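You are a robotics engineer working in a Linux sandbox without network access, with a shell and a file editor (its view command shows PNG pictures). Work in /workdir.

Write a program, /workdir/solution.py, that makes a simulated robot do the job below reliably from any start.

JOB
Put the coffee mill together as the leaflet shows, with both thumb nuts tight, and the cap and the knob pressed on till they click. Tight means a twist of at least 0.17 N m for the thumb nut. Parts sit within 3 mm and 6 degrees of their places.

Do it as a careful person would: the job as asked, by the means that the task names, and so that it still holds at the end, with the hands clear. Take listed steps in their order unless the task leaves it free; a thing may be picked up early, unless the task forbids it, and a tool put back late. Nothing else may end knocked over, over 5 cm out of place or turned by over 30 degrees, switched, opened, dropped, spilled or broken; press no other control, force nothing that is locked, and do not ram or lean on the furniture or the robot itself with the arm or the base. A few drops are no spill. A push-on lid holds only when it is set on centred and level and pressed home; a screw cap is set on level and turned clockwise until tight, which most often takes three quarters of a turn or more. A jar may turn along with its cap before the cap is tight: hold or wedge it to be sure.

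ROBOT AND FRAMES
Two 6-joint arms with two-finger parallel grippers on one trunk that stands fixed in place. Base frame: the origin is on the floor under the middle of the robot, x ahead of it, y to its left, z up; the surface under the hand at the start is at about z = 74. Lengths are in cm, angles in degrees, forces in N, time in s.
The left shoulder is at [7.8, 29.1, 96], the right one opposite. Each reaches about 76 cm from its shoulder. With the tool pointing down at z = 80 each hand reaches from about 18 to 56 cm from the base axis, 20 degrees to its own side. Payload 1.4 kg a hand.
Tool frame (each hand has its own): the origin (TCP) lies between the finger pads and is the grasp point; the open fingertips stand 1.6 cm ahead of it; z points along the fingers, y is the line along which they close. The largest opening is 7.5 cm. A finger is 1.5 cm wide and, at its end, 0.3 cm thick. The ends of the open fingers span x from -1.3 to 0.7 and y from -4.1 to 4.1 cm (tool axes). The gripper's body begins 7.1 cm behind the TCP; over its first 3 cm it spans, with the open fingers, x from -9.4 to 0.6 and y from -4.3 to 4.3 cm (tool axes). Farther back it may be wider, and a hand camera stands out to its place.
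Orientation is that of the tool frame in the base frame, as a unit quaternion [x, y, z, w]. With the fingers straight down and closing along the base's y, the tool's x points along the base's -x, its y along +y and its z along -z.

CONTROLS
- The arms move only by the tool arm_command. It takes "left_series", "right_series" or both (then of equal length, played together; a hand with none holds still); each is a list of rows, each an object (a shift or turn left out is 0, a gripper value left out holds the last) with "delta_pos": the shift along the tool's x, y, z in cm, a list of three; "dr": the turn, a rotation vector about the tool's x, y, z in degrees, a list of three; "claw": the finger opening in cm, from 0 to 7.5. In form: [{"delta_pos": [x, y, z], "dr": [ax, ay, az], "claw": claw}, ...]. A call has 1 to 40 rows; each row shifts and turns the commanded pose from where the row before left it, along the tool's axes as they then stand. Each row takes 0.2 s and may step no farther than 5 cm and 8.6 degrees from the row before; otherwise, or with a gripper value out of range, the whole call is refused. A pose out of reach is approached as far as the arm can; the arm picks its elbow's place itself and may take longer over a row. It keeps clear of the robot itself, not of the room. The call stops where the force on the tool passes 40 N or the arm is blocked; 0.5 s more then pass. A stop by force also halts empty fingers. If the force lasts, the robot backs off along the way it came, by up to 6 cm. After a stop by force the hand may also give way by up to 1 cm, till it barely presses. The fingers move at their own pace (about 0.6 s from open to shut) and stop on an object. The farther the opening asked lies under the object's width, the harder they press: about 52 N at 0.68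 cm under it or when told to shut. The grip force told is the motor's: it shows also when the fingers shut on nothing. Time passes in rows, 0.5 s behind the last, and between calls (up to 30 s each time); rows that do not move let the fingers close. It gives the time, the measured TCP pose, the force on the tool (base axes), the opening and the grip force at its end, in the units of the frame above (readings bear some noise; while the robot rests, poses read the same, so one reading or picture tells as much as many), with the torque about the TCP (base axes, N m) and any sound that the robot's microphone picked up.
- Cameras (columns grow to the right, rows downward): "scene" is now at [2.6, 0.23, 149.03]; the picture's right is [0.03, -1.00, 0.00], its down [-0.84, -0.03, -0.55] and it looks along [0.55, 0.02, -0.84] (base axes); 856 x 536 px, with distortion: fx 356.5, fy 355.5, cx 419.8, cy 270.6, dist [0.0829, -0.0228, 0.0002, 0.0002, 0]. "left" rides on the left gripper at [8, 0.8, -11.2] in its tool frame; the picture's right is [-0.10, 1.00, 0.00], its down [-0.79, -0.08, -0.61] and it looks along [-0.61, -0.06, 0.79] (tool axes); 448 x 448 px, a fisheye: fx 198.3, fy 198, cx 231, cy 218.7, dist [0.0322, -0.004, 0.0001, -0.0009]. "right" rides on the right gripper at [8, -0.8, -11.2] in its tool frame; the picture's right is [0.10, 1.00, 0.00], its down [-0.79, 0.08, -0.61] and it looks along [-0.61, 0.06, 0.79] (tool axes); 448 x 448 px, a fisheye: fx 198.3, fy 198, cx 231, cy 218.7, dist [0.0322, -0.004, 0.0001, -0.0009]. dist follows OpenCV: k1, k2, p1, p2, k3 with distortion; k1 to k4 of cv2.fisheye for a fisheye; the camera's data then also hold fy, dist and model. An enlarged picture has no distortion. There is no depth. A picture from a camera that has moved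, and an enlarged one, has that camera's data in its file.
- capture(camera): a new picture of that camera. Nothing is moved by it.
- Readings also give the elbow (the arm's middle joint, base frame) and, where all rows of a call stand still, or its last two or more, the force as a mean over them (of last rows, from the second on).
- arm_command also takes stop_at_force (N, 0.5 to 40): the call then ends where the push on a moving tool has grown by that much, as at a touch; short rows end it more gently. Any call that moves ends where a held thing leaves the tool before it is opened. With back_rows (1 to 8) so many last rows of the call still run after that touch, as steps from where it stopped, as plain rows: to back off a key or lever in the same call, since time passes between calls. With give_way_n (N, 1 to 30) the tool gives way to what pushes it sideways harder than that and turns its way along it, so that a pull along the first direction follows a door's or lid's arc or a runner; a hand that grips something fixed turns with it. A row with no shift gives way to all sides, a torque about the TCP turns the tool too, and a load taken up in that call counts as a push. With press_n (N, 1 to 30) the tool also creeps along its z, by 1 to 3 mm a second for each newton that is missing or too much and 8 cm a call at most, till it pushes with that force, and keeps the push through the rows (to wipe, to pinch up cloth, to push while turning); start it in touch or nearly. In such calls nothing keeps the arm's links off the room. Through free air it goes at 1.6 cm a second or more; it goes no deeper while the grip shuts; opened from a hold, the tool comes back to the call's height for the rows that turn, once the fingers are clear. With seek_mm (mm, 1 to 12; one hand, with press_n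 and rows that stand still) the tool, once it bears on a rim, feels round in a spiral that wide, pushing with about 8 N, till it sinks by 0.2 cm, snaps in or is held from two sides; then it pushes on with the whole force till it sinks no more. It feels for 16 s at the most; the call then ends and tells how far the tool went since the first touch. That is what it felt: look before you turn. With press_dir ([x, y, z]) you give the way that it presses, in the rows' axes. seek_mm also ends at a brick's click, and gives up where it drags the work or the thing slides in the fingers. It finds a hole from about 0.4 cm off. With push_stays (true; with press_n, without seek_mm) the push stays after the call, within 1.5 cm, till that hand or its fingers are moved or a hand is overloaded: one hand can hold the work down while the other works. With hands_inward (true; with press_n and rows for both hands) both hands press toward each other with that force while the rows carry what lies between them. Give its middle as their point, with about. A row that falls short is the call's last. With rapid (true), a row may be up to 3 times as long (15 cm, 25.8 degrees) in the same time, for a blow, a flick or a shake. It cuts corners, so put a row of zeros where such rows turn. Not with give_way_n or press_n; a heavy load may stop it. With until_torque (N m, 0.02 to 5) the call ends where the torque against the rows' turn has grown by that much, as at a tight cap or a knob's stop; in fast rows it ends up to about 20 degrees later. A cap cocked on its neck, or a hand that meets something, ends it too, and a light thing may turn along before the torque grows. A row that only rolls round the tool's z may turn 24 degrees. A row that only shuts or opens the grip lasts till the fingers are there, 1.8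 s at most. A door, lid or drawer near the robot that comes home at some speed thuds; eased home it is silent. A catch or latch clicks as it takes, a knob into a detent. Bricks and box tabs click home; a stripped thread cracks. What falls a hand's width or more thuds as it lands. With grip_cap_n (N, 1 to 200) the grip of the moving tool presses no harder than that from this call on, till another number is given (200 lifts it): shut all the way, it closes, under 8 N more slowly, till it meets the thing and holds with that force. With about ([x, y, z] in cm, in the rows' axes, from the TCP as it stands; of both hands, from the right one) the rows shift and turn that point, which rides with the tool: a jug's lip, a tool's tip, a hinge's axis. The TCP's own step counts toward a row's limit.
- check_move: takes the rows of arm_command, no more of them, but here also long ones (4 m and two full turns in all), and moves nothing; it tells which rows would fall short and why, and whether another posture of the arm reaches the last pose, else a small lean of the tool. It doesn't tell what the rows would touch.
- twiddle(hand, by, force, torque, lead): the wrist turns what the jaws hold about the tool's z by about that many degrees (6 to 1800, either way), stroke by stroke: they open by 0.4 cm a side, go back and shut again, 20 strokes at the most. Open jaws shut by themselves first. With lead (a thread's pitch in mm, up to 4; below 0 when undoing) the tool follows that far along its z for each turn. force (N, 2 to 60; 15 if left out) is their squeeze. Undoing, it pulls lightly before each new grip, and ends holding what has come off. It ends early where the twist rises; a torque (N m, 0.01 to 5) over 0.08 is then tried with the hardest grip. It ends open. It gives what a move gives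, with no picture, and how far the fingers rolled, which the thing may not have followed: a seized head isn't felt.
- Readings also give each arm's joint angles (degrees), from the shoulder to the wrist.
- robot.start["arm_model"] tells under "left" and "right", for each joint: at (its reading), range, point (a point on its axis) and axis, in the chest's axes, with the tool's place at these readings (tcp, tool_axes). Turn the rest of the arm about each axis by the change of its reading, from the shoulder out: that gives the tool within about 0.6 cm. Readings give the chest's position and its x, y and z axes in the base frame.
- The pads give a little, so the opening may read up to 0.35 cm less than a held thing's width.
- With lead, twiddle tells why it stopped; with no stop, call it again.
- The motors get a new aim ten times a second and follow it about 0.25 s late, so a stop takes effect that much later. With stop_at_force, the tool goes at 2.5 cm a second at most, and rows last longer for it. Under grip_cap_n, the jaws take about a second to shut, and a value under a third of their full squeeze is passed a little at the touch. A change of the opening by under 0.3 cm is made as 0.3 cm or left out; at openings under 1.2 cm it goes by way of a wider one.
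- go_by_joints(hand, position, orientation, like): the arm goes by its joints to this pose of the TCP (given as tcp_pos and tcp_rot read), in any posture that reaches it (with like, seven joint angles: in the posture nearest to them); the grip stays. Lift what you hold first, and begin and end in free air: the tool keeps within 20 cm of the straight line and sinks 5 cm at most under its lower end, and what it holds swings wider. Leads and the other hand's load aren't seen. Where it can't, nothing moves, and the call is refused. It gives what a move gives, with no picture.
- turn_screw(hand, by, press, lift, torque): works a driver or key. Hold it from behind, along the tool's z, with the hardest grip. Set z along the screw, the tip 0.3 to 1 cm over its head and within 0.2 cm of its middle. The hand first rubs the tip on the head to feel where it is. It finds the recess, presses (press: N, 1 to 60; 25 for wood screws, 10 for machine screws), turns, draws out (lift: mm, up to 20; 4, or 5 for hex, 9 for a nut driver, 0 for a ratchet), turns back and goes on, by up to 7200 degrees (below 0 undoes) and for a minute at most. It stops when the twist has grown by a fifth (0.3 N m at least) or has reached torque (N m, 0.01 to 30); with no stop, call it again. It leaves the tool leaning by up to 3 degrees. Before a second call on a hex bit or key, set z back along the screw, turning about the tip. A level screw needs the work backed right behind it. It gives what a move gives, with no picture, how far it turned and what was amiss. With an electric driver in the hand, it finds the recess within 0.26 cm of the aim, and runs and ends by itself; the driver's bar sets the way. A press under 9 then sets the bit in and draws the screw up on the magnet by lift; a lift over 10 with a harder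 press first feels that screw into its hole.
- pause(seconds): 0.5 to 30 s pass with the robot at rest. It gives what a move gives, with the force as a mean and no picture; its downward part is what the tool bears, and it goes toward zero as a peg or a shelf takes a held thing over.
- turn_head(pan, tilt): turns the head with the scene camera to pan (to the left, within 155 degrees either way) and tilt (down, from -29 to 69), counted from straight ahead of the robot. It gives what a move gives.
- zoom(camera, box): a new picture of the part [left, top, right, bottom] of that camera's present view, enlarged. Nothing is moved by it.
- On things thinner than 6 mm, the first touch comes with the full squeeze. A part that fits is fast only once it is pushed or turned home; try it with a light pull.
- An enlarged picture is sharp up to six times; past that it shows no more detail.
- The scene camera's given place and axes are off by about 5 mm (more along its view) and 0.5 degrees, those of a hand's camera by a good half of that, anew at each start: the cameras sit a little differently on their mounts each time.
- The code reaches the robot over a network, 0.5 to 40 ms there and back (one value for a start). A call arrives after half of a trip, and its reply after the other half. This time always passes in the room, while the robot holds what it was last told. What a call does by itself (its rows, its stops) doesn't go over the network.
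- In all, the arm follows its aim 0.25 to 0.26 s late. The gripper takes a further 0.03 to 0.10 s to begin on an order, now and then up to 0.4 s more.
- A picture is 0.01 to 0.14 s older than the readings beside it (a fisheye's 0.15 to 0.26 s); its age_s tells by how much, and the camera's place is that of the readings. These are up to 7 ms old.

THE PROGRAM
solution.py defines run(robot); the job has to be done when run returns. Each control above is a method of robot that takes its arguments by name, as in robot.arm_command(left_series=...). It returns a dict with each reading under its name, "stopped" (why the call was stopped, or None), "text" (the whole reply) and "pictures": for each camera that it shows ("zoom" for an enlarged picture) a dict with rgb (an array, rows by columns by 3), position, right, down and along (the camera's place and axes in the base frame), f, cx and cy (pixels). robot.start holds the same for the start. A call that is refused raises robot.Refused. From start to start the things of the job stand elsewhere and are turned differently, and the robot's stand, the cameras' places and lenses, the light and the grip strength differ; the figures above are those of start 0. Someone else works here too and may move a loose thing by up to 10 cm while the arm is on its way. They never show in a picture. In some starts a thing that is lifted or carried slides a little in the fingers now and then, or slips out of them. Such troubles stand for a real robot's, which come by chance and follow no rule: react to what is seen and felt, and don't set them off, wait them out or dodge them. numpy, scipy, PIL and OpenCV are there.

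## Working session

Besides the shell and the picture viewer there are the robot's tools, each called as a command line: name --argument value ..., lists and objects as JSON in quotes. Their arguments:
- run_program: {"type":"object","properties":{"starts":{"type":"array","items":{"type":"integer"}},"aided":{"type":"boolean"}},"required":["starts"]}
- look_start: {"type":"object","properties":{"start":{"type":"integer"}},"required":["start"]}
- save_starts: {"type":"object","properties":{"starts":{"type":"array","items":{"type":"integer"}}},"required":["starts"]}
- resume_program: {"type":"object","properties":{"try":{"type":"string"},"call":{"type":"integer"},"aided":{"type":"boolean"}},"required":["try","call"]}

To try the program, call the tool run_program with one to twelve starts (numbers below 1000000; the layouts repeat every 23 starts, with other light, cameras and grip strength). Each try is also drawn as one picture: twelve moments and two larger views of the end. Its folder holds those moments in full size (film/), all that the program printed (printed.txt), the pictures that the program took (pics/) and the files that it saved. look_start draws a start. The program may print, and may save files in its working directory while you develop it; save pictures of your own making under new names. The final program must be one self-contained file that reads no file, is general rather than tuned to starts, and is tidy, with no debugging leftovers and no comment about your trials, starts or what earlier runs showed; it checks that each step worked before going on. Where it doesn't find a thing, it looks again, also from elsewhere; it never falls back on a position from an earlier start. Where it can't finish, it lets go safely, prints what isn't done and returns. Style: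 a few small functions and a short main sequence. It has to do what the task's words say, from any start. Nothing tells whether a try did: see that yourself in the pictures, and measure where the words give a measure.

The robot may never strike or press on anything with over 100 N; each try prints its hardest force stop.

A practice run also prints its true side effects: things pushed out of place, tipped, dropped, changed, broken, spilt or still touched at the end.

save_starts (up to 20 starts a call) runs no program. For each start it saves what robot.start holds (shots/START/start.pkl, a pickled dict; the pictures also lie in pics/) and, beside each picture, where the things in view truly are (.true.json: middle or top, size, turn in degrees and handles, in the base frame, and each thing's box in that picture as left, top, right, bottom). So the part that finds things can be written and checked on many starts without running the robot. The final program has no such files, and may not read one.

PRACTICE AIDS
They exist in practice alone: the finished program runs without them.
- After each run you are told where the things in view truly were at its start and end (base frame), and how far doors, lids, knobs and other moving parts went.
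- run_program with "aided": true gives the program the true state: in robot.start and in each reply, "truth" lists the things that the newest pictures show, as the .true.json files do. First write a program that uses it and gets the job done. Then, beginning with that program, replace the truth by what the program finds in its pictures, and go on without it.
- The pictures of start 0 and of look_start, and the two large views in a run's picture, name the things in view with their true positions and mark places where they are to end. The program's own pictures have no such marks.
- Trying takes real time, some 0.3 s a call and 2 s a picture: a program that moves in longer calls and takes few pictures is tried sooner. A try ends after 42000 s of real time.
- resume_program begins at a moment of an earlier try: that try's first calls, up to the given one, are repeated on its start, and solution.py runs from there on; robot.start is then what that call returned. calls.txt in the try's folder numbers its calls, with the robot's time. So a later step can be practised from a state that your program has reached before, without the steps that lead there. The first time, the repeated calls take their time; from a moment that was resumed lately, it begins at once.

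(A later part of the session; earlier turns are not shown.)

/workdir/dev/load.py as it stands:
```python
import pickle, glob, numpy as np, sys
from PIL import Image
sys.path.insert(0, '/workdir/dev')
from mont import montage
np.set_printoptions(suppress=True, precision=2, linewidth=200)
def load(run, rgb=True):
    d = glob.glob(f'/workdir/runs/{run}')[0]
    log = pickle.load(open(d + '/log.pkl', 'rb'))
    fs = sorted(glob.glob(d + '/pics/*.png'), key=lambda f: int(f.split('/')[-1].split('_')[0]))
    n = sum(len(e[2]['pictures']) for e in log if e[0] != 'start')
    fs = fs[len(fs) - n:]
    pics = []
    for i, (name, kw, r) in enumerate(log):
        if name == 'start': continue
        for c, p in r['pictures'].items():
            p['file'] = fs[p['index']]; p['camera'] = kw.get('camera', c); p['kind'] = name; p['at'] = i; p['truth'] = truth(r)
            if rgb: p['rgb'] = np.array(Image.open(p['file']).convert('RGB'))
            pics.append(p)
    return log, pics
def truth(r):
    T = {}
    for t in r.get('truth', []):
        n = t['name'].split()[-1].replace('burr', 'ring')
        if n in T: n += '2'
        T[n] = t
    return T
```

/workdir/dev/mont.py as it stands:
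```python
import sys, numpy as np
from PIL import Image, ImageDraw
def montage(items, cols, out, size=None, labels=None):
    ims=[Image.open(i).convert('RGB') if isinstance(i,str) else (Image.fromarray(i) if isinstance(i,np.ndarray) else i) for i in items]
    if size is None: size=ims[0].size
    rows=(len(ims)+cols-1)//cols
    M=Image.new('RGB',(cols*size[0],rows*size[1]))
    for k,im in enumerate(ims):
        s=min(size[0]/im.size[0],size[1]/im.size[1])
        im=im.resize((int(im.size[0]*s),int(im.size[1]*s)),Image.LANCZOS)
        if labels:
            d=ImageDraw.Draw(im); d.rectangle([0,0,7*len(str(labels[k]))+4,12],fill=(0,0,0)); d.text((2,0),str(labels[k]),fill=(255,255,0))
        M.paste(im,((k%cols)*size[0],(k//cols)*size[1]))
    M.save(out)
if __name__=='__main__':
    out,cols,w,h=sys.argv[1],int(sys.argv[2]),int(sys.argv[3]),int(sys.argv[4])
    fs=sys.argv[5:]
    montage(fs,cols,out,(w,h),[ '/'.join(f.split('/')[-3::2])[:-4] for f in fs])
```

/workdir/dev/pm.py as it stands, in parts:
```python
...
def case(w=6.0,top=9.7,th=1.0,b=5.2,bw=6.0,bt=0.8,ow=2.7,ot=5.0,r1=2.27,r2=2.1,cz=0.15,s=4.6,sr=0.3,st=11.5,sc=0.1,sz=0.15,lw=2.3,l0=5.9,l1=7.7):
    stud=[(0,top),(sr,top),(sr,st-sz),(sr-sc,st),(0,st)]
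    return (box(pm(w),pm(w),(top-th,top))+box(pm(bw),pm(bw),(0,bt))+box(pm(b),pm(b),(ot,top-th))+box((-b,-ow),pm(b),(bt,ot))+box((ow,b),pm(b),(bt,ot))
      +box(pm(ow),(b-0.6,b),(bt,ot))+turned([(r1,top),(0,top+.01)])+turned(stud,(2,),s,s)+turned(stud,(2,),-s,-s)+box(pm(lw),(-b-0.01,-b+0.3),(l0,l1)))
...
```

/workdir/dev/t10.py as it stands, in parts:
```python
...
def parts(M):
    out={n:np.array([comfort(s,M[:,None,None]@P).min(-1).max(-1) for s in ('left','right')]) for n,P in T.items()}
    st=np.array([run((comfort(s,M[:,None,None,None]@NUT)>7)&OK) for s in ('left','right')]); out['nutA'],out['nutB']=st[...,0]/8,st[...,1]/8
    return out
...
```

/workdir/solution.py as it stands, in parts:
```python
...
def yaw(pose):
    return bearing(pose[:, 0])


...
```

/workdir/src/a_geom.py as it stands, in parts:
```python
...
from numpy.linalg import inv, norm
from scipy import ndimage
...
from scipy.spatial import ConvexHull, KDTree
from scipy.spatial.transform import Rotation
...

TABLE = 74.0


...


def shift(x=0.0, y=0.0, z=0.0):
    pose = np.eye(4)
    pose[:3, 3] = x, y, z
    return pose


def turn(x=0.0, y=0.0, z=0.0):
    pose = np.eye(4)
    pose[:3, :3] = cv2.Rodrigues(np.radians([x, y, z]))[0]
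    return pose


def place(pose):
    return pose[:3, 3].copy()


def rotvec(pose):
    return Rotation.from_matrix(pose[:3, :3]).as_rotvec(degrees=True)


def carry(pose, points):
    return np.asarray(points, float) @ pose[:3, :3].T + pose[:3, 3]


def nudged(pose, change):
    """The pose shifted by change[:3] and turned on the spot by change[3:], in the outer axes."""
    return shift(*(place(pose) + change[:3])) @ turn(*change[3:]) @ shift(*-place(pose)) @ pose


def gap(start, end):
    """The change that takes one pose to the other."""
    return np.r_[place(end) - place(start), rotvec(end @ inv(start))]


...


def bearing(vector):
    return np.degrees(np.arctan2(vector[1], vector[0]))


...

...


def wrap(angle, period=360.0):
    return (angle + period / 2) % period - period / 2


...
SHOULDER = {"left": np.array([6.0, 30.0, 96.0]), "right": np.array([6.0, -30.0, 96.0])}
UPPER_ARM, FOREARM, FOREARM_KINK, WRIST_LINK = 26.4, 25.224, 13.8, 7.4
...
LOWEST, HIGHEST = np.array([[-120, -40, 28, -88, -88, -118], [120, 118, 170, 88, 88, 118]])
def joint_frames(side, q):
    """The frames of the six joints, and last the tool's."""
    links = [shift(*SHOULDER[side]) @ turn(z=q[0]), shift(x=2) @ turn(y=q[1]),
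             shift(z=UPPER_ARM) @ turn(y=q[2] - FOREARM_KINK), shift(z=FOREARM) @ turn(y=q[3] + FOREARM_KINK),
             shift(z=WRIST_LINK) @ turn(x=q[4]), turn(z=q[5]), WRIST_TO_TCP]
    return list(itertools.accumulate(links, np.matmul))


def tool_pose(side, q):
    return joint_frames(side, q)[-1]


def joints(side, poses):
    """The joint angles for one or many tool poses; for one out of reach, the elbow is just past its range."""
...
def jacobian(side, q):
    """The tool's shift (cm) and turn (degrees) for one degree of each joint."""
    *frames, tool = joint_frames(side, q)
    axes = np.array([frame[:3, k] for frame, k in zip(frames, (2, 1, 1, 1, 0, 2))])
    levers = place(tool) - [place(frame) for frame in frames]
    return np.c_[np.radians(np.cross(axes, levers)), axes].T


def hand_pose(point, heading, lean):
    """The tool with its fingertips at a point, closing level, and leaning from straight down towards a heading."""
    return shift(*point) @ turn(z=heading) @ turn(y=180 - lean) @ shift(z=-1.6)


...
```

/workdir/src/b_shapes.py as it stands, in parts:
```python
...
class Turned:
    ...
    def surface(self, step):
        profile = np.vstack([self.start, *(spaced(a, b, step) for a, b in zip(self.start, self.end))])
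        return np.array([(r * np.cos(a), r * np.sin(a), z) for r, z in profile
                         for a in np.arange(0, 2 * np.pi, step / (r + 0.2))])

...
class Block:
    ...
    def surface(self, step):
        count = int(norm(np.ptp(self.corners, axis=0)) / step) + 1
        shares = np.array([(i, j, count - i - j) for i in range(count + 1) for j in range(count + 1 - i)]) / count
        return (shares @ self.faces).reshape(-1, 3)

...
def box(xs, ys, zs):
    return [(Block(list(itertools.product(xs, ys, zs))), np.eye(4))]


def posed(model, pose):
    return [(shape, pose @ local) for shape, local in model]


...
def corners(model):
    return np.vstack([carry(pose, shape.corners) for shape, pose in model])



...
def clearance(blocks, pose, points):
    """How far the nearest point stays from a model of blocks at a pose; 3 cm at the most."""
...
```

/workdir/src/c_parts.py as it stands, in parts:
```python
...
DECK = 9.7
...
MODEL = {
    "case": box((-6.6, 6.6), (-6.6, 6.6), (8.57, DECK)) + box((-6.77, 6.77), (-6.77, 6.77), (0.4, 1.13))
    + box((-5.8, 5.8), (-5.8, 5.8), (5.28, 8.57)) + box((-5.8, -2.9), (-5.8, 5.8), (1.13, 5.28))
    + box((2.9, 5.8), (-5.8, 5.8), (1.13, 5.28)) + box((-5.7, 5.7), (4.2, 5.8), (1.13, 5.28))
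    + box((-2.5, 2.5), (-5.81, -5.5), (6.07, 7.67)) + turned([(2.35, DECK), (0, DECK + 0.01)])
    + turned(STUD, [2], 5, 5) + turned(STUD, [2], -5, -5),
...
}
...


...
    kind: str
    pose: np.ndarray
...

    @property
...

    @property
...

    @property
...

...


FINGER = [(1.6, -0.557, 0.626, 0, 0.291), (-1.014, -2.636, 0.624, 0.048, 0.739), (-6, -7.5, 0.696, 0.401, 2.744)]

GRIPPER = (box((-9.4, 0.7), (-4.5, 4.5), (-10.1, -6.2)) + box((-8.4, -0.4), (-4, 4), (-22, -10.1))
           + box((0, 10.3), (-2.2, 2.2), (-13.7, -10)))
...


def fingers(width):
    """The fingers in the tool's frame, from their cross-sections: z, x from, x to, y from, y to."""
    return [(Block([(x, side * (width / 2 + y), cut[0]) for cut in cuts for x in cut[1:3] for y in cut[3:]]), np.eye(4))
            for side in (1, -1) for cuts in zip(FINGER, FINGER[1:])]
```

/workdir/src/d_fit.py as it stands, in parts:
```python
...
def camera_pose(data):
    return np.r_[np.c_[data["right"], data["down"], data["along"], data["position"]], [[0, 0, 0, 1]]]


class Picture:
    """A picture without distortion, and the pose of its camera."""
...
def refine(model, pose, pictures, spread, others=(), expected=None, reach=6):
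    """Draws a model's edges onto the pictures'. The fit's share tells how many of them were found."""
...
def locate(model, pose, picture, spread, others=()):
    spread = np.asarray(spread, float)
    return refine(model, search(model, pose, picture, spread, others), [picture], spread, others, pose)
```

```bash
cd /workdir && python - <<'E'
s=open('src/a_geom.py').read()
s=s.replace('''def bearing(vector):''','''def lever(arm):
    """Turns a change of pose at one point into the change at a point that is fixed to it."""
    return np.block([[np.eye(3), np.radians(np.cross(np.eye(3), arm)).T], [np.zeros((3, 3)), np.eye(3)]])


def bearing(vector):''')
s=s.replace('''def wrap(''','''def standing(x, y, angle=0.0):
    return shift(x, y, TABLE) @ turn(z=angle)


def wrap(''')
s=s.replace("from scipy import ndimage\n","from scipy import ndimage\nfrom scipy.linalg import block_diag\n").replace("import ConvexHull","import ConvexHull, KDTree")
s=s.replace('''TABLE = 74.0
''','''TABLE = 74.0


class Trouble(Exception):
    """A step did not go as it should."""
''')
open('src/a_geom.py','w').write(s)

s=open('src/c_parts.py').read()
s=s.replace('''

FINGER = ''','''SURFACE = {kind: surface(model) for kind, model in MODEL.items()}


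@dataclass(eq=False)
class Thing:
    """A part at a pose, with the parts that are mounted on it; their poses are in its frame."""
    kind: str
    pose: np.ndarray
    parts: list = field(default_factory=list)

    @property
    def model(self):
        return MODEL[self.kind] + [shape for part in self.parts for shape in part.shapes]

    @property
    def shapes(self):
        return posed(self.model, self.pose)

    @property
    def points(self):
        return carry(self.pose, np.vstack([SURFACE[self.kind], *(part.points for part in self.parts)]))

    def part(self, kind):
        return [part for part in self.parts if part.kind == kind][-1]


FINGER = ''')
s=s.replace('''

def fingers(''','''FOREARM_SHAPE, WRIST_SHAPE = box((-4, 4), (-4, 4), (0, FOREARM + 3)), box((-4, 4), (-4, 4), (0, WRIST_LINK + 3))


def fingers(''')
open('src/c_parts.py','w').write(s)
E
cat > src/e_arm.py <<'E'
# ---------------------------------------------------------------- cameras and arms

STIFFNESS = np.array([60, 68, 70, 14, 5, 3.5])  # of each joint, N m a radian
SHAKE = np.array([0.4, 1, -1.2, 0.6, 0.6, 0.7])  # degrees that free each joint from its friction
DRIFT = np.diag([0.07] * 6 + [0.08, 0.08, 0.05, 0.05, 0.05, 0.2])**2  # of the offsets and a thing between two looks
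LEAST_SHARE = 0.45


def zoom(robot, camera, pose, points):
    """An enlarged picture that takes in the points, from a camera that is at the pose."""
    lens, local = robot.start["pictures"][camera], carry(inv(pose), points)
    size, flat = np.array(lens["rgb"].shape[1::-1]), (local[:, :2] / local[:, 2:].clip(1)).clip(-1.2, 1.2)
    height = size[1] * max((np.ptp(flat, axis=0) / size).max(), 1 / (6 * lens["f"]))
    ends = (flat.min(0) + flat.max(0)) / 2 + [[0, -height / 2], [0, height / 2]]
    aside = norm(ends, axis=1)[:, None]
    out = np.arctan(aside) if lens.get("model") == "fisheye" else aside
    pixels = [lens["cx"], lens["cy"]] + lens["f"] * ends * (out + lens["dist"][0] * out**3) / aside
    part = np.r_[(pixels.min(0) - [8, 0]).clip(0, size - 16), (pixels.max(0) + [8, 0]).clip(16, size)]
    return robot.zoom(camera=camera, box=part.tolist())["pictures"]["zoom"]


def around(points, margin):
    return (np.reshape(points, (-1, 1, 3)) + margin * np.r_[np.eye(3), -np.eye(3)]).reshape(-1, 3)


def line(start, end, step):
    """Poses from after the start to the end, at most a step (cm) or twice as many degrees apart."""
    change = gap(start, end)
    count = int(max(norm(change[:3]), norm(change[3:]) / 2) / step) + 1
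    return [nudged(start, change * (k + 1) / count) for k in range(count)]


def shaken(postures, first, last):
    """The postures with a shake that goes from one strength to another."""
    return [q + SHAKE * (-1)**k * size for k, (q, size) in enumerate(zip(postures, np.linspace(first, last, len(postures))))]


class Arm:
    """An arm whose true joint angles are the read ones plus offsets that it learns from its camera."""

    def __init__(self, robot, side):
        self.robot, self.side, self.load = robot, side, None
        self.offsets, self.sag = np.zeros(6), np.zeros(6)
        self.doubt = np.diag([1.0, 2, 2, 2, 2, 2])**2
        self.read(robot.start)
        self.aim = self.pose
        self.mount = inv(self.pose) @ camera_pose(robot.start["pictures"][side])

    def read(self, reply):
        pose = shift(*reply[self.side + "_tcp_pos"])
        pose[:3, :3] = Rotation.from_quat(reply[self.side + "_tcp_rot"]).as_matrix()
        self.reply, self.reading, self.width = reply, joints(self.side, pose), reply[self.side + "_grip_width"]

    @property
    def angles(self):
        return self.reading + self.offsets

    @property
    def pose(self):
        return tool_pose(self.side, self.angles)

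    def play(self, postures, claw=None, **options):
        """Aims the joints at one posture a row, and gives the robot's reply."""
        rows = []
        for angles in postures:
            for pose in line(self.aim, tool_pose(self.side, angles - self.offsets), 4.25):
                step, self.aim = inv(self.aim) @ pose, pose
                rows.append({"delta_pos": place(step).tolist(), "dr": rotvec(step).tolist()})
        if claw is not None:
            rows[0]["claw"] = float(np.clip(claw, 0, 7.5))
        for first in range(0, len(rows), 40):
            reply = self.robot.arm_command(**{self.side + "_series": rows[first:first + 40]}, **options)
            self.read(reply)
            if reply["stopped"] or "out of reach" in reply["text"]:
                self.relax()
                break
        if self.load and ("left the tool" in reply["text"] or self.width < 0.05):
            kind, self.load, self.sag = self.load.kind, None, np.zeros(6)
            raise Trouble(f"the {kind} slipped out of the fingers")
        return reply

    def relax(self):
        """Aims the arm at where it is."""
        self.aim = tool_pose(self.side, self.reading)
        with contextlib.suppress(self.robot.Refused):
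            self.read(self.robot.go_by_joints(hand=self.side, position=place(self.aim).tolist(),
                                              orientation=Rotation.from_matrix(self.aim[:3, :3]).as_quat().tolist()))

    def posture(self, pose, force=(0, 0, 0)):
        """What to aim the joints at, to be at a pose and push there with a force (N)."""
        angles = joints(self.side, pose)
        torques = np.degrees(jacobian(self.side, angles)[:3].T @ force) / 100
        return angles + self.sag + np.degrees(torques / STIFFNESS)

    def follow(self, poses, force=(0, 0, 0), **options):
        return self.play([self.posture(pose, force) for pose in [*poses, poses[-1]]], **options)

    def move(self, goal, step=1.0, **options):
        return self.follow(line(self.pose, goal, step), **options)

    def ease(self, goal):
        """Goes to a pose close by, with a dying shake that keeps the joints from sticking short of it."""
        *way, last = (self.posture(pose) for pose in line(self.pose, goal, 0.4))
        self.play(shaken(way, 0.6, 0.6)[::1] + shaken([last] * 7, 0.9, 0.2) + [last] * 2)

    def settle(self, goal, within=0.06):
        """Goes exactly to a pose in free air, and learns on the way how the arm sags."""
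        for _ in range(4):
            self.ease(goal)
            miss = gap(self.pose, goal)
            self.sag = (self.sag + (joints(self.side, goal) - self.angles) * min(1, 0.4 + 3 * norm(miss[:3]))).clip(-4, 4)
            if norm(miss[:3] * [1, 1, 0.4]) < within:
                return
        if norm(miss[:3]) > 0.5:
            raise Trouble("the hand did not get to its place")

    def grip(self, width, force=200):
        return self.play([joints(self.side, self.aim) + self.offsets] * 3, claw=width, grip_cap_n=force)

    def hand(self):
        return posed(fingers(self.width) + (self.load.shapes if self.load else []), self.pose)

    def picture(self, points):
        return Picture(zoom(self.robot, self.side, self.pose @ self.mount, points), self.pose @ self.mount)

    def find_fingers(self):
        """Learns where the camera sits on the hand."""
        picture = self.picture(around(carry(self.pose, [[0, -4, 0], [0, 4, 0]]), 1.2))
        fit = locate(fingers(self.width), self.pose, picture, [0.35, 0.35, 0.35, 0.25, 0.25, 0.25])
        self.mount = inv(fit.pose) @ picture.pose

    def see(self, thing, spread, others, focus):
        """Where a thing shows in a picture of the focus; it is expected within a spread of its pose."""
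        for spread in np.asarray(spread), 2.5 * np.asarray(spread) + [0.2, 0.2, 0.1, 0, 0, 1]:
            picture = self.picture(around(focus, 0.4 + 2 * spread[:2].max()))
            fit = locate(thing.model, thing.pose, picture, spread, others)
            fit = refine(thing.model, fit.pose, [picture], spread + [1, 1, 1, 3, 3, 3], others, reach=3)
            if fit.share > LEAST_SHARE + 0.15:
                break
        if fit.share < LEAST_SHARE:
            raise Trouble(f"the {thing.kind} is not where it should be")
        return fit.pose

    def see_load(self, others):
        """Learns how the load lies in the fingers."""
        load = Thing(self.load.kind, self.pose @ self.load.pose)
        others = others + posed(fingers(self.width), self.pose)
        self.load.pose = inv(self.pose) @ self.see(load, [0.15, 0.15, 0.15, 2, 2, 2], others, corners(load.shapes))

    def expect(self, spread):
        """Begins to watch a new thing, whose pose is known within a spread."""
        self.doubt = block_diag(self.doubt[:6, :6], np.diag(spread)**2)

    def watch(self, thing, others, focus):
        """Looks at a thing, and corrects its pose and the offsets together (a Kalman filter)."""
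        middle, size = (focus.min(0) + focus.max(0)) / 2, np.ptp(focus, axis=0).max()
        own = lever(middle - place(thing.pose))
        slopes = np.c_[lever(middle - place(self.pose)) @ jacobian(self.side, self.angles), -own]
        self.doubt = self.doubt + DRIFT
        expected = slopes @ self.doubt @ slopes.T
        seen = self.see(thing, np.sqrt(np.diag(expected)) + [0.05, 0.05, 0.05, 0.1, 0.1, 0.3], others + self.hand(), focus)
        depth = (middle - place(self.pose @ self.mount)) * (0.002 + 0.015 / size)
        noise = block_diag(0.03**2 * np.eye(3) + np.outer(depth, depth), (0.1 + 20 / size**2)**2 * np.eye(3))
        gain = self.doubt @ slopes.T @ inv(expected + noise)
        change = gain @ own @ gap(seen, thing.pose)
        self.doubt = self.doubt - gain @ slopes @ self.doubt
        self.offsets, thing.pose = self.offsets + change[:6], nudged(thing.pose, change[6:])


E
sed -i 's/shaken(way, 0.6, 0.6)\[::1\]/shaken(way[::-1], -0.6, -0.6)[::-1]/' src/e_arm.py; sed -i '1i import contextlib' src/a_geom.py
cat > src/f_plan.py <<'E'
# ---------------------------------------------------------------- how each part is gripped, and where it goes

ROUND = range(0, 360, 15)
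LEANS = (0, 10, 20, 28, 35, 41, 46, 50)


@dataclass
class Grip:
    pose: np.ndarray  # of the tool, in the part's frame
    width: float
    dislike: float


def grip_pose(point, heading, lean):
    """The tool with the lowest edge of its fingertips level with a point, and their faces about it."""
    slant = np.sin(np.radians(lean))
    return shift(*point) @ turn(z=heading) @ hand_pose([0.8 * slant - 0.15, 0, 0.6 * slant], 0, lean)


def grips(point, width, headings=ROUND, dislike=0, leans=LEANS):
    return [Grip(grip_pose(point, heading, lean), width, dislike + abs(lean - 20) / 3) for heading in headings for lean in leans]


GRIPS = {
    "case": grips((0, 0, DECK - 1.5), 3.2),
    "shaft": grips((0, 0, 9.2), 0.89),
    "ring": grips((0, 0, 1.8), 4.03),
    "hopper": grips((0, 0, 3.2), 1.9, (-30, -15, 0, 15, 30, 150, 165, 180, 195, 210))
    + [grip for end in (0, 180) for angle in (-40, -20, 20, 40)
       for grip in grips(carry(turn(z=end + angle), (3.44, 0, 3.4)), 0.31, [end + angle - 90 * np.sign(angle)], 25)],
    "nut": grips((0, 0, 0.45), 2.35),
    "lid": grips((0, 0, 0.95), 2.4),
    "spacer": grips((0, 0, 0.25), 1.8),
    "crank": grips((0, 0, 0.25), 1.78, (0, 180)) + grips((8.21, 0, 1.1), 0.58, dislike=25),
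    "cap": grips((0, 0, 0.3), 1.57),
    "knob": grips((0, 0, 1.7), 2.9),
    "drawer": grips((0, -4.1, 1.1), 6.29, [90]) + grips((0, 0, 1.6), 5.49, (90, 270), 10)
    + grips((0, 5.9, 2), 0.33, (0, 180), 25, LEANS[:5]),
}


@dataclass
class Seat:
    base: str  # the part that it goes on
    places: list  # in the base's frame
    turns: range  # in which it looks the same
    way: float  # how far it slides to get there
    axes: np.ndarray = field(default_factory=shift)  # in which it slides down z

    def before(self, distance):
        return shift(*self.axes[:3, 2] * distance)


PIN = 8.21
SHUT = -2.13
SEATS = {
    "shaft": Seat("case", [shift(z=5.4)], ROUND[::6], 4.3),
    "ring": Seat("case", [shift(z=8.15)], ROUND, 10.65),
    "hopper": Seat("case", [shift(z=DECK) @ turn(z=45)], ROUND[::12], 9.1),
    "nut": Seat("case", [shift(5, 5, 10.7), shift(-5, -5, 10.7)], ROUND, 0.8),
    "lid": Seat("case", [shift(z=13.92)], ROUND, 4.9),
    "spacer": Seat("case", [shift(z=15.62)], ROUND, 3.2),
    "crank": Seat("shaft", [shift(z=11.23)], ROUND[:1], 2.2),
    "cap": Seat("case", [shift(z=18)], ROUND, 0.8),
    "knob": Seat("crank", [shift(PIN, 0, 1.08)], ROUND, 1),
    "drawer": Seat("case", [shift(0, SHUT - 3, 1.38)], ROUND[:1], 7, turn(x=90)),
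}

# ---------------------------------------------------------------- choosing poses that suit the arms

BODY = np.c_[corners(GRIPPER), np.ones(len(GRIPPER) * 8)].T
STAND_FRONT, STAND_TOP = 16, 86
ENOUGH = 6


def comfort(side, poses):
    """What an arm has to spare at tool poses: degrees at its joints, or fifths of a cm from the table and the stand."""
    q = joints(side, poses)
    spare = np.minimum((q - LOWEST) * [1, 1, 0.5, 1, 1, 1], HIGHEST - q).min(-1)
    x, z = poses[..., 0, :] @ BODY, poses[..., 2, :] @ BODY
    return np.minimum(spare, 5 * np.minimum(z - TABLE, np.maximum(x - STAND_FRONT, z - STAND_TOP)).min(-1))


def comforts(side, ways, kind):
    """The least comfort along each of a part's ways (rows) in each of its grips (columns)."""
    return comfort(side, np.array(ways)[:, :, None] @ np.array([grip.pose for grip in GRIPS[kind]])).min(1)


def room(side, q, hand, points):
    """How far an arm, with these blocks for its hand, stays from the points."""
    frames = joint_frames(side, q)
    return min(clearance(blocks, frames[k], points) for blocks, k in ((GRIPPER + hand, 6), (WRIST_SHAPE, 3), (FOREARM_SHAPE, 2)))


def free(side, poses, width, points):
    hand = posed(fingers(width), shift(z=-0.01))[1::2]
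    tips = fingers(width)[::2]
    return all(room(side, joints(side, pose), hand, points) > 0.5 and clearance(tips, shift(z=0.7) @ pose, points) > 0.3
               for pose in poses)


def opening(grip):
    return min(grip.width + 1.5, 7.5)


def hover(kind, grip):
    """How far the tool has to rise from a grip for its fingertips to be above the part."""
    return SURFACE[kind][:, 2].max() - carry(grip.pose, (0.6, 0, 1.6))[2] + 0.5


def plan_carry(thing, ways, points, merits=0, least=ENOUGH):
    """The arm, the grip and the one of the ways by which a thing is best carried to that way's start, or None."""
    options, choices = GRIPS[thing.kind], []
    for side in SHOULDER:
        picking = comforts(side, [[thing.pose, shift(z=5) @ thing.pose]], thing.kind)[0]
        placing = comforts(side, ways, thing.kind).T
        for grip, pick, puts in zip(options, picking, placing):
            values = np.where(np.minimum(pick, puts) > least, np.minimum(pick, puts).clip(0, 25) + (pick + puts) / 20 + merits, -999)
            choices += [(values[k] - grip.dislike, side, grip, k) for k in np.argsort(-values)[:24] if values[k] > -500]
    blocked = set()
    for _, side, grip, k in sorted(choices, key=lambda choice: -choice[0]):
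        lifts = [shift(z=z) @ thing.pose @ grip.pose for z in (0, hover(thing.kind, grip) + 2)]
        if (side, id(grip)) in blocked or not free(side, lifts, opening(grip) + 0.6, points):
            blocked.add((side, id(grip)))
        elif free(side, np.array(ways[k]) @ grip.pose, grip.width + 0.8, points):
            return side, grip, k


E
```

```text
(no output)
```

```bash
cd /workdir && python - <<'E'
s=open('src/f_plan.py').read()
a=s.index('def free(')
s=s[:a]+'''def free(side, poses, width, points):
    """Whether an arm keeps clear of the points at these tool poses; its fingertips may come close from above."""
    tips, roots = fingers(width)[::2], fingers(width)[1::2]
    return all(room(side, joints(side, pose), roots, points) > 0.5 and clearance(tips, shift(z=0.7) @ pose, points) > 0.3
               for pose in poses)


def opening(grip):
    return min(grip.width + 1.5, 7.5)


def hover(kind, grip):
    """How far the tool has to rise from a grip for its fingertips to be above the part."""
    return SURFACE[kind][:, 2].max() - carry(grip.pose, (0.6, 0, 1.6))[2] + 0.5


def plan_carry(thing, ways, points, least=ENOUGH):
    """The arm, the grip and the number of the way that suit best to pick a thing up and put it in; or None."""
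    choices, blocked = [], set()
    for side in SHOULDER:
        picks, puts = comforts(side, [[thing.pose]], thing.kind), comforts(side, ways, thing.kind)
        values = np.minimum(picks, puts).clip(0, 25) + (picks + puts) / 20 - [grip.dislike for grip in GRIPS[thing.kind]]
        choices += [(values[k, n], side, n, k) for k, n in np.argwhere(np.minimum(picks, puts) > least)]
    for _, side, n, k in sorted(choices, reverse=True):
        grip = GRIPS[thing.kind][n]
        lifts = [shift(z=z) @ thing.pose @ grip.pose for z in (0, hover(thing.kind, grip) + 2)]
        if (side, n) in blocked or not free(side, lifts, opening(grip) + 0.6, points):
            blocked.add((side, n))
        elif free(side, np.array(ways[k]) @ grip.pose, grip.width + 0.8, points):
            return side, grip, k


def plan_stopover(thing, ways, points, coming, table):
    """A free spot on the table from which a thing can go one of its ways later on, and the plan to get it there."""
    spots = np.array([standing(x, y, angle) for x in range(26, 62, 3) for y in range(-42, 43, 3) for angle in ROUND[::2]
                      if table.margin([x, y]) > 2])
    outlines = np.array([carry(spot, corners(thing.model)[::3])[:, :2] for spot in spots])
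    gaps = KDTree(np.vstack([points, coming])[:, :2]).query(outlines, distance_upper_bound=6)[0]
    gaps = np.minimum(gaps, table.margin(outlines)).min(1).clip(0, 6)
    spots, gaps = spots[gaps > 2], gaps[gaps > 2]
    there, dislike = {side: comforts(side, spots[:, None], thing.kind) for side in SHOULDER}, [g.dislike for g in GRIPS[thing.kind]]
    values = 3 * gaps - 0.2 * norm(spots[:, :3, 3] - place(thing.pose), axis=1)
    for ends in [[thing.pose]], ways:
        both = np.array([np.minimum(there[side], comforts(side, ends, thing.kind).max(0)) for side in SHOULDER])
        values += np.where(both > 0, both.clip(0, 20) - dislike, -999).max((0, 2))
    for spot in spots[[k for k in np.argsort(-values) if values[k] > -500][:1500:5]]:
        if plan_carry(Thing(thing.kind, spot), ways, coming):
            plan = plan_carry(thing, [[spot]], points) or plan_carry(thing, [[spot]], points, 0)
            if plan:
                return spot, plan
    raise Trouble(f"no arm can bring the {thing.kind} to its place")


# ---------------------------------------------------------------- choosing where to build the mill


def seated(kind):
    """A part as it is to sit on the case."""
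    if kind == "case":
        return Thing(kind, np.eye(4))
    return Thing(kind, seated(SEATS[kind].base).pose @ SEATS[kind].places[0])


def ways_in(kind, base, places):
    """For each of the places on a base, and each turn: a part's pose when it is home, and before it slides there."""
    seat = SEATS[kind]
    return np.array([[base @ seat.before(distance) @ spot @ turn(z=angle) for distance in (0, seat.way + 1.5)]
                     for spot in places for angle in seat.turns])


def clear_of(poses, width, *kinds):
    """Which of these tool poses, in the case's frame, keep the hand clear of some of the mill's parts."""
    hand, points = fingers(width) + GRIPPER, np.vstack([seated(kind).points for kind in kinds])
    points = points[points[:, 2] > DECK + 1]
    return np.reshape([clearance(hand, pose, points) > 0.6 for pose in poses.reshape(-1, 4, 4)], poses.shape[:-2])


STROKES = np.array([[grip_pose((0, 0, 0.4), -heading, lean) for heading in range(0, 360, 10)] for lean in (20, 10, 30, 0, 40)])
STROKE_FREE = clear_of(shift(5, 5, 10) @ STROKES, 3.3, "shaft", "hopper")
PINCHES = np.array([[hand_pose((PIN, 0, 2), heading, 90) @ turn(z=roll) @ shift(0.4, 0, 1.3 - back) for back in (0, 4.5)]
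                    for roll in (90, -90) for heading in range(40, 321, 10)])
PINCHES = PINCHES[clear_of(seated("crank").pose @ PINCHES, 7, "case", "hopper", "lid", "shaft", "cap").all(1)]
PUSHES = np.array([[hand_pose((0, SHUT - 6.06 - out, 3.2), heading, lean) @ shift(0.55) for out in (0, 4.5)]
                   for heading in (90, 75, 105, 60, 120) for lean in (42, 38)])


def stroke_lengths(side, nuts):
    """For a nut, or many, whose -x -y side is the shaft's: the degrees that a stroke can turn from each of its starts."""
    usable = (comfort(side, nuts[..., None, None, :, :] @ shift(z=1) @ STROKES) > ENOUGH) & STROKE_FREE
    return 10 * (np.cumprod([np.roll(usable, -k, -1) for k in range(19)], 0, np.int8).sum(0) - 1)


def workable(site, least):
    """Whether every step can be done on a mill that stands there."""
    def suits(ways):
        return any(comfort(side, ways).min(1).max() > least for side in SHOULDER)

    def held(kind):
        ways = ways_in(kind, site @ seated(SEATS[kind].base).pose, SEATS[kind].places)[:2]
        return ways[:, :, None] @ np.array([grip.pose for grip in GRIPS[kind] if grip.dislike < 6][2:])

    return (suits(site @ PUSHES) and suits(site @ seated("crank").pose @ PINCHES)
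            and all(suits(held(kind)) for kind in ("drawer", "crank", "hopper", "knob")))


def swept(case, spot, thing):
    """How far a thing stays from the case while that slides to a spot and turns there."""
    points = corners(thing.shapes)
    stops = np.linspace(0, 1, 10)[:, None, None] * carry(inv(case.pose), [*spot, TABLE])
    sliding = np.abs(carry(inv(case.pose), points) - stops)[..., :2].max(-1).min() - 6.8
    return min(sliding, norm(points[:, :2] - spot, axis=1).min() - 9.6)


def choose_site(case, things, table):
    """The workable pose of the case that costs the least time for sliding it, clearing its way and turning the nuts."""
    (holder,), (shaft,) = ([thing for thing in things if thing.kind == kind] for kind in ("holder", "shaft"))
    sites, costs = [standing(*place(case.pose)[:2], yaw(case.pose))], [0]
    for spot in itertools.product(range(32, 58, 2), range(-44, 24, 2)):
        if table.margin(spot) > 8.5 and swept(case, spot, holder) > 1:
            extra = sum(swept(case, spot, thing) < 2 or norm(SHOULDER[nearer(thing)][:2] - spot) > 56 for thing in things)
            for angle in range(0, 360, 10):
                if max(comfort(side, standing(*spot, angle) @ PUSHES).min(1).max() for side in SHOULDER) > ENOUGH:
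                    sites.append(standing(*spot, angle))
                    costs.append(40 + 40 * extra + norm(gap(case.pose, sites[-1]) * [4, 4, 0, 0, 0, 0.6], 1))
    for half in 0, 180:
        nuts = np.array(sites) @ turn(z=half) @ SEATS["nut"].places[0]
        costs += 15000 / (np.max([stroke_lengths(side, nuts).max((1, 2)) for side in SHOULDER], 0) - 30).clip(1)
    for least, k in itertools.product((ENOUGH + 6, ENOUGH + 2), np.argsort(costs)):
        ways = ways_in("shaft", sites[k], SEATS["shaft"].places)
        if costs[k] < 3000 and workable(sites[k], least) and plan_carry(shaft, ways, Thing("case", sites[k]).points):
            return sites[k]
    raise Trouble("there is no place on the table where the arms can build the mill")


def nearer(thing):
    return "left" if thing.pose[1, 3] > 0 else "right"


def plan_slide(case, site, points):
    """The arm and the grip that slide and turn the case farthest towards the site, and the poses that it passes."""
    slid = nudged(case.pose, gap(case.pose, site) * [1, 1, 0, 0, 0, 0])
    way, choices = np.array([case.pose, *line(case.pose, slid, 1), *line(slid, site, 2)]), []
    for side in SHOULDER:
        for grip, spare in zip(GRIPS["case"], np.minimum.accumulate(comforts(side, way[:, None], "case")).T):
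            if spare[1] > 2:
                count = np.sum(spare >= min(spare[1], ENOUGH))
                choices.append((3 * count + min(spare[count - 1], 20) - grip.dislike, side, grip, way[:count]))
    for _, side, grip, poses in sorted(choices, key=lambda choice: -choice[0]):
        if free(side, poses[::2] @ grip.pose, grip.width, around(points[points[:, 2] > TABLE + 5], 1)):
            return side, grip, poses
    raise Trouble("no arm can move the case")


'''
open('src/f_plan.py','w').write(s)
E
cat > dev/lay.py <<'E'
import sys,glob,time,json
sys.path.insert(0,'/workdir/dev')
from load import *
for f in sorted(glob.glob('/workdir/src/[a-z]_*.py')): exec(compile(open(f).read(),f,'exec'))
def true_pose(n, t):
    T = shift(*t['centre'][:2], t['foot_top_z'][0]) @ turn(z=t['yaw'])
    return T @ shift(-4.2) if n == 'crank' else T @ turn(z=45) if n == 'hopper' else T
def layout(s):
    log,pics=load(f'005_start{s}' if s else '010_start0',False); T={}
    for e in log[:12]: T.update(truth(e[2]))
    return [Thing(n.strip('2'),true_pose(n.strip('2'),t)) for n,t in T.items() if n!='leaflet']
class Hull:
    def __init__(s,things): s.e=ConvexHull(np.vstack([t.points[:,:2] for t in things])).equations
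    def margin(s,p): return 2-(np.asarray(p)@s.e[:,:2].T+s.e[:,2]).max(-1)
E
cat > dev/t11.py <<'E'
import time; t=time.time()
from lay import *
print('import',time.time()-t)
for s in range(13):
    th=layout(s); tab=Hull(th); case=[t for t in th if t.kind=='case'][0]; th.remove(case); t=time.time()
    try: site=choose_site(case,th,tab)
    except Trouble as e: print(s,e); continue
    print(s,len(th),place(case.pose)[:2],round(yaw(case.pose)),'->',place(site)[:2],round(yaw(site)),[[int(stroke_lengths(sd,site@turn(z=h)@shift(5,5,10.7)).max()) for sd in SHOULDER] for h in (0,180)],[x.kind for x in th if swept(case,place(site)[:2],x)<2],round(time.time()-t,1))
E
cd dev && OMP_NUM_THREADS=1 python t11.py
```

```text
import 0.6910181045532227
0 12 [55.6  2.8] -83 -> [46.  2.] -130 [[20, 110], [130, 20]] ['hopper', 'drawer'] 2.9
1 12 [62.2  0. ] -180 -> [50.  2.] -140 [[30, 120], [110, 0]] ['ring', 'spacer', 'nut'] 3.1
2 12 [55.3  0.8] -152 -> [50.  0.] -140 [[20, 120], [110, 10]] [] 3.3
3 12 [42.3  4.9] 115 -> [42.  4.] 30 [[110, 10], [70, 150]] [] 2.0
4 12 [ 53.9 -11.1] 153 -> [46. -8.] -130 [[-10, 110], [130, 70]] [] 4.3
5 12 [ 42.5 -28. ] -3 -> [ 36. -16.] -10 [[60, 100], [50, 170]] ['drawer', 'nut'] 6.0
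6 12 [58.2 -2.3] 17 -> [50. -2.] -130 [[0, 110], [120, 30]] ['nut'] 2.8
7 12 [50.8 12. ] 29 -> [44.  8.] 20 [[90, -10], [90, 160]] [] 3.9Traceback (most recent call last):
  File "/workdir/dev/t11.py", line 6, in <module>
    try: site=choose_site(case,th,tab)
              ~~~~~~~~~~~^^^^^^^^^^^^^
  File "/workdir/src/f_plan.py", line 210, in choose_site
    (holder,), (shaft,) = ([thing for thing in things if thing.kind == kind] for kind in ("holder", "shaft"))
    ^^^^^^^^^
ValueError: not enough values to unpack (expected 1, got 0)
```

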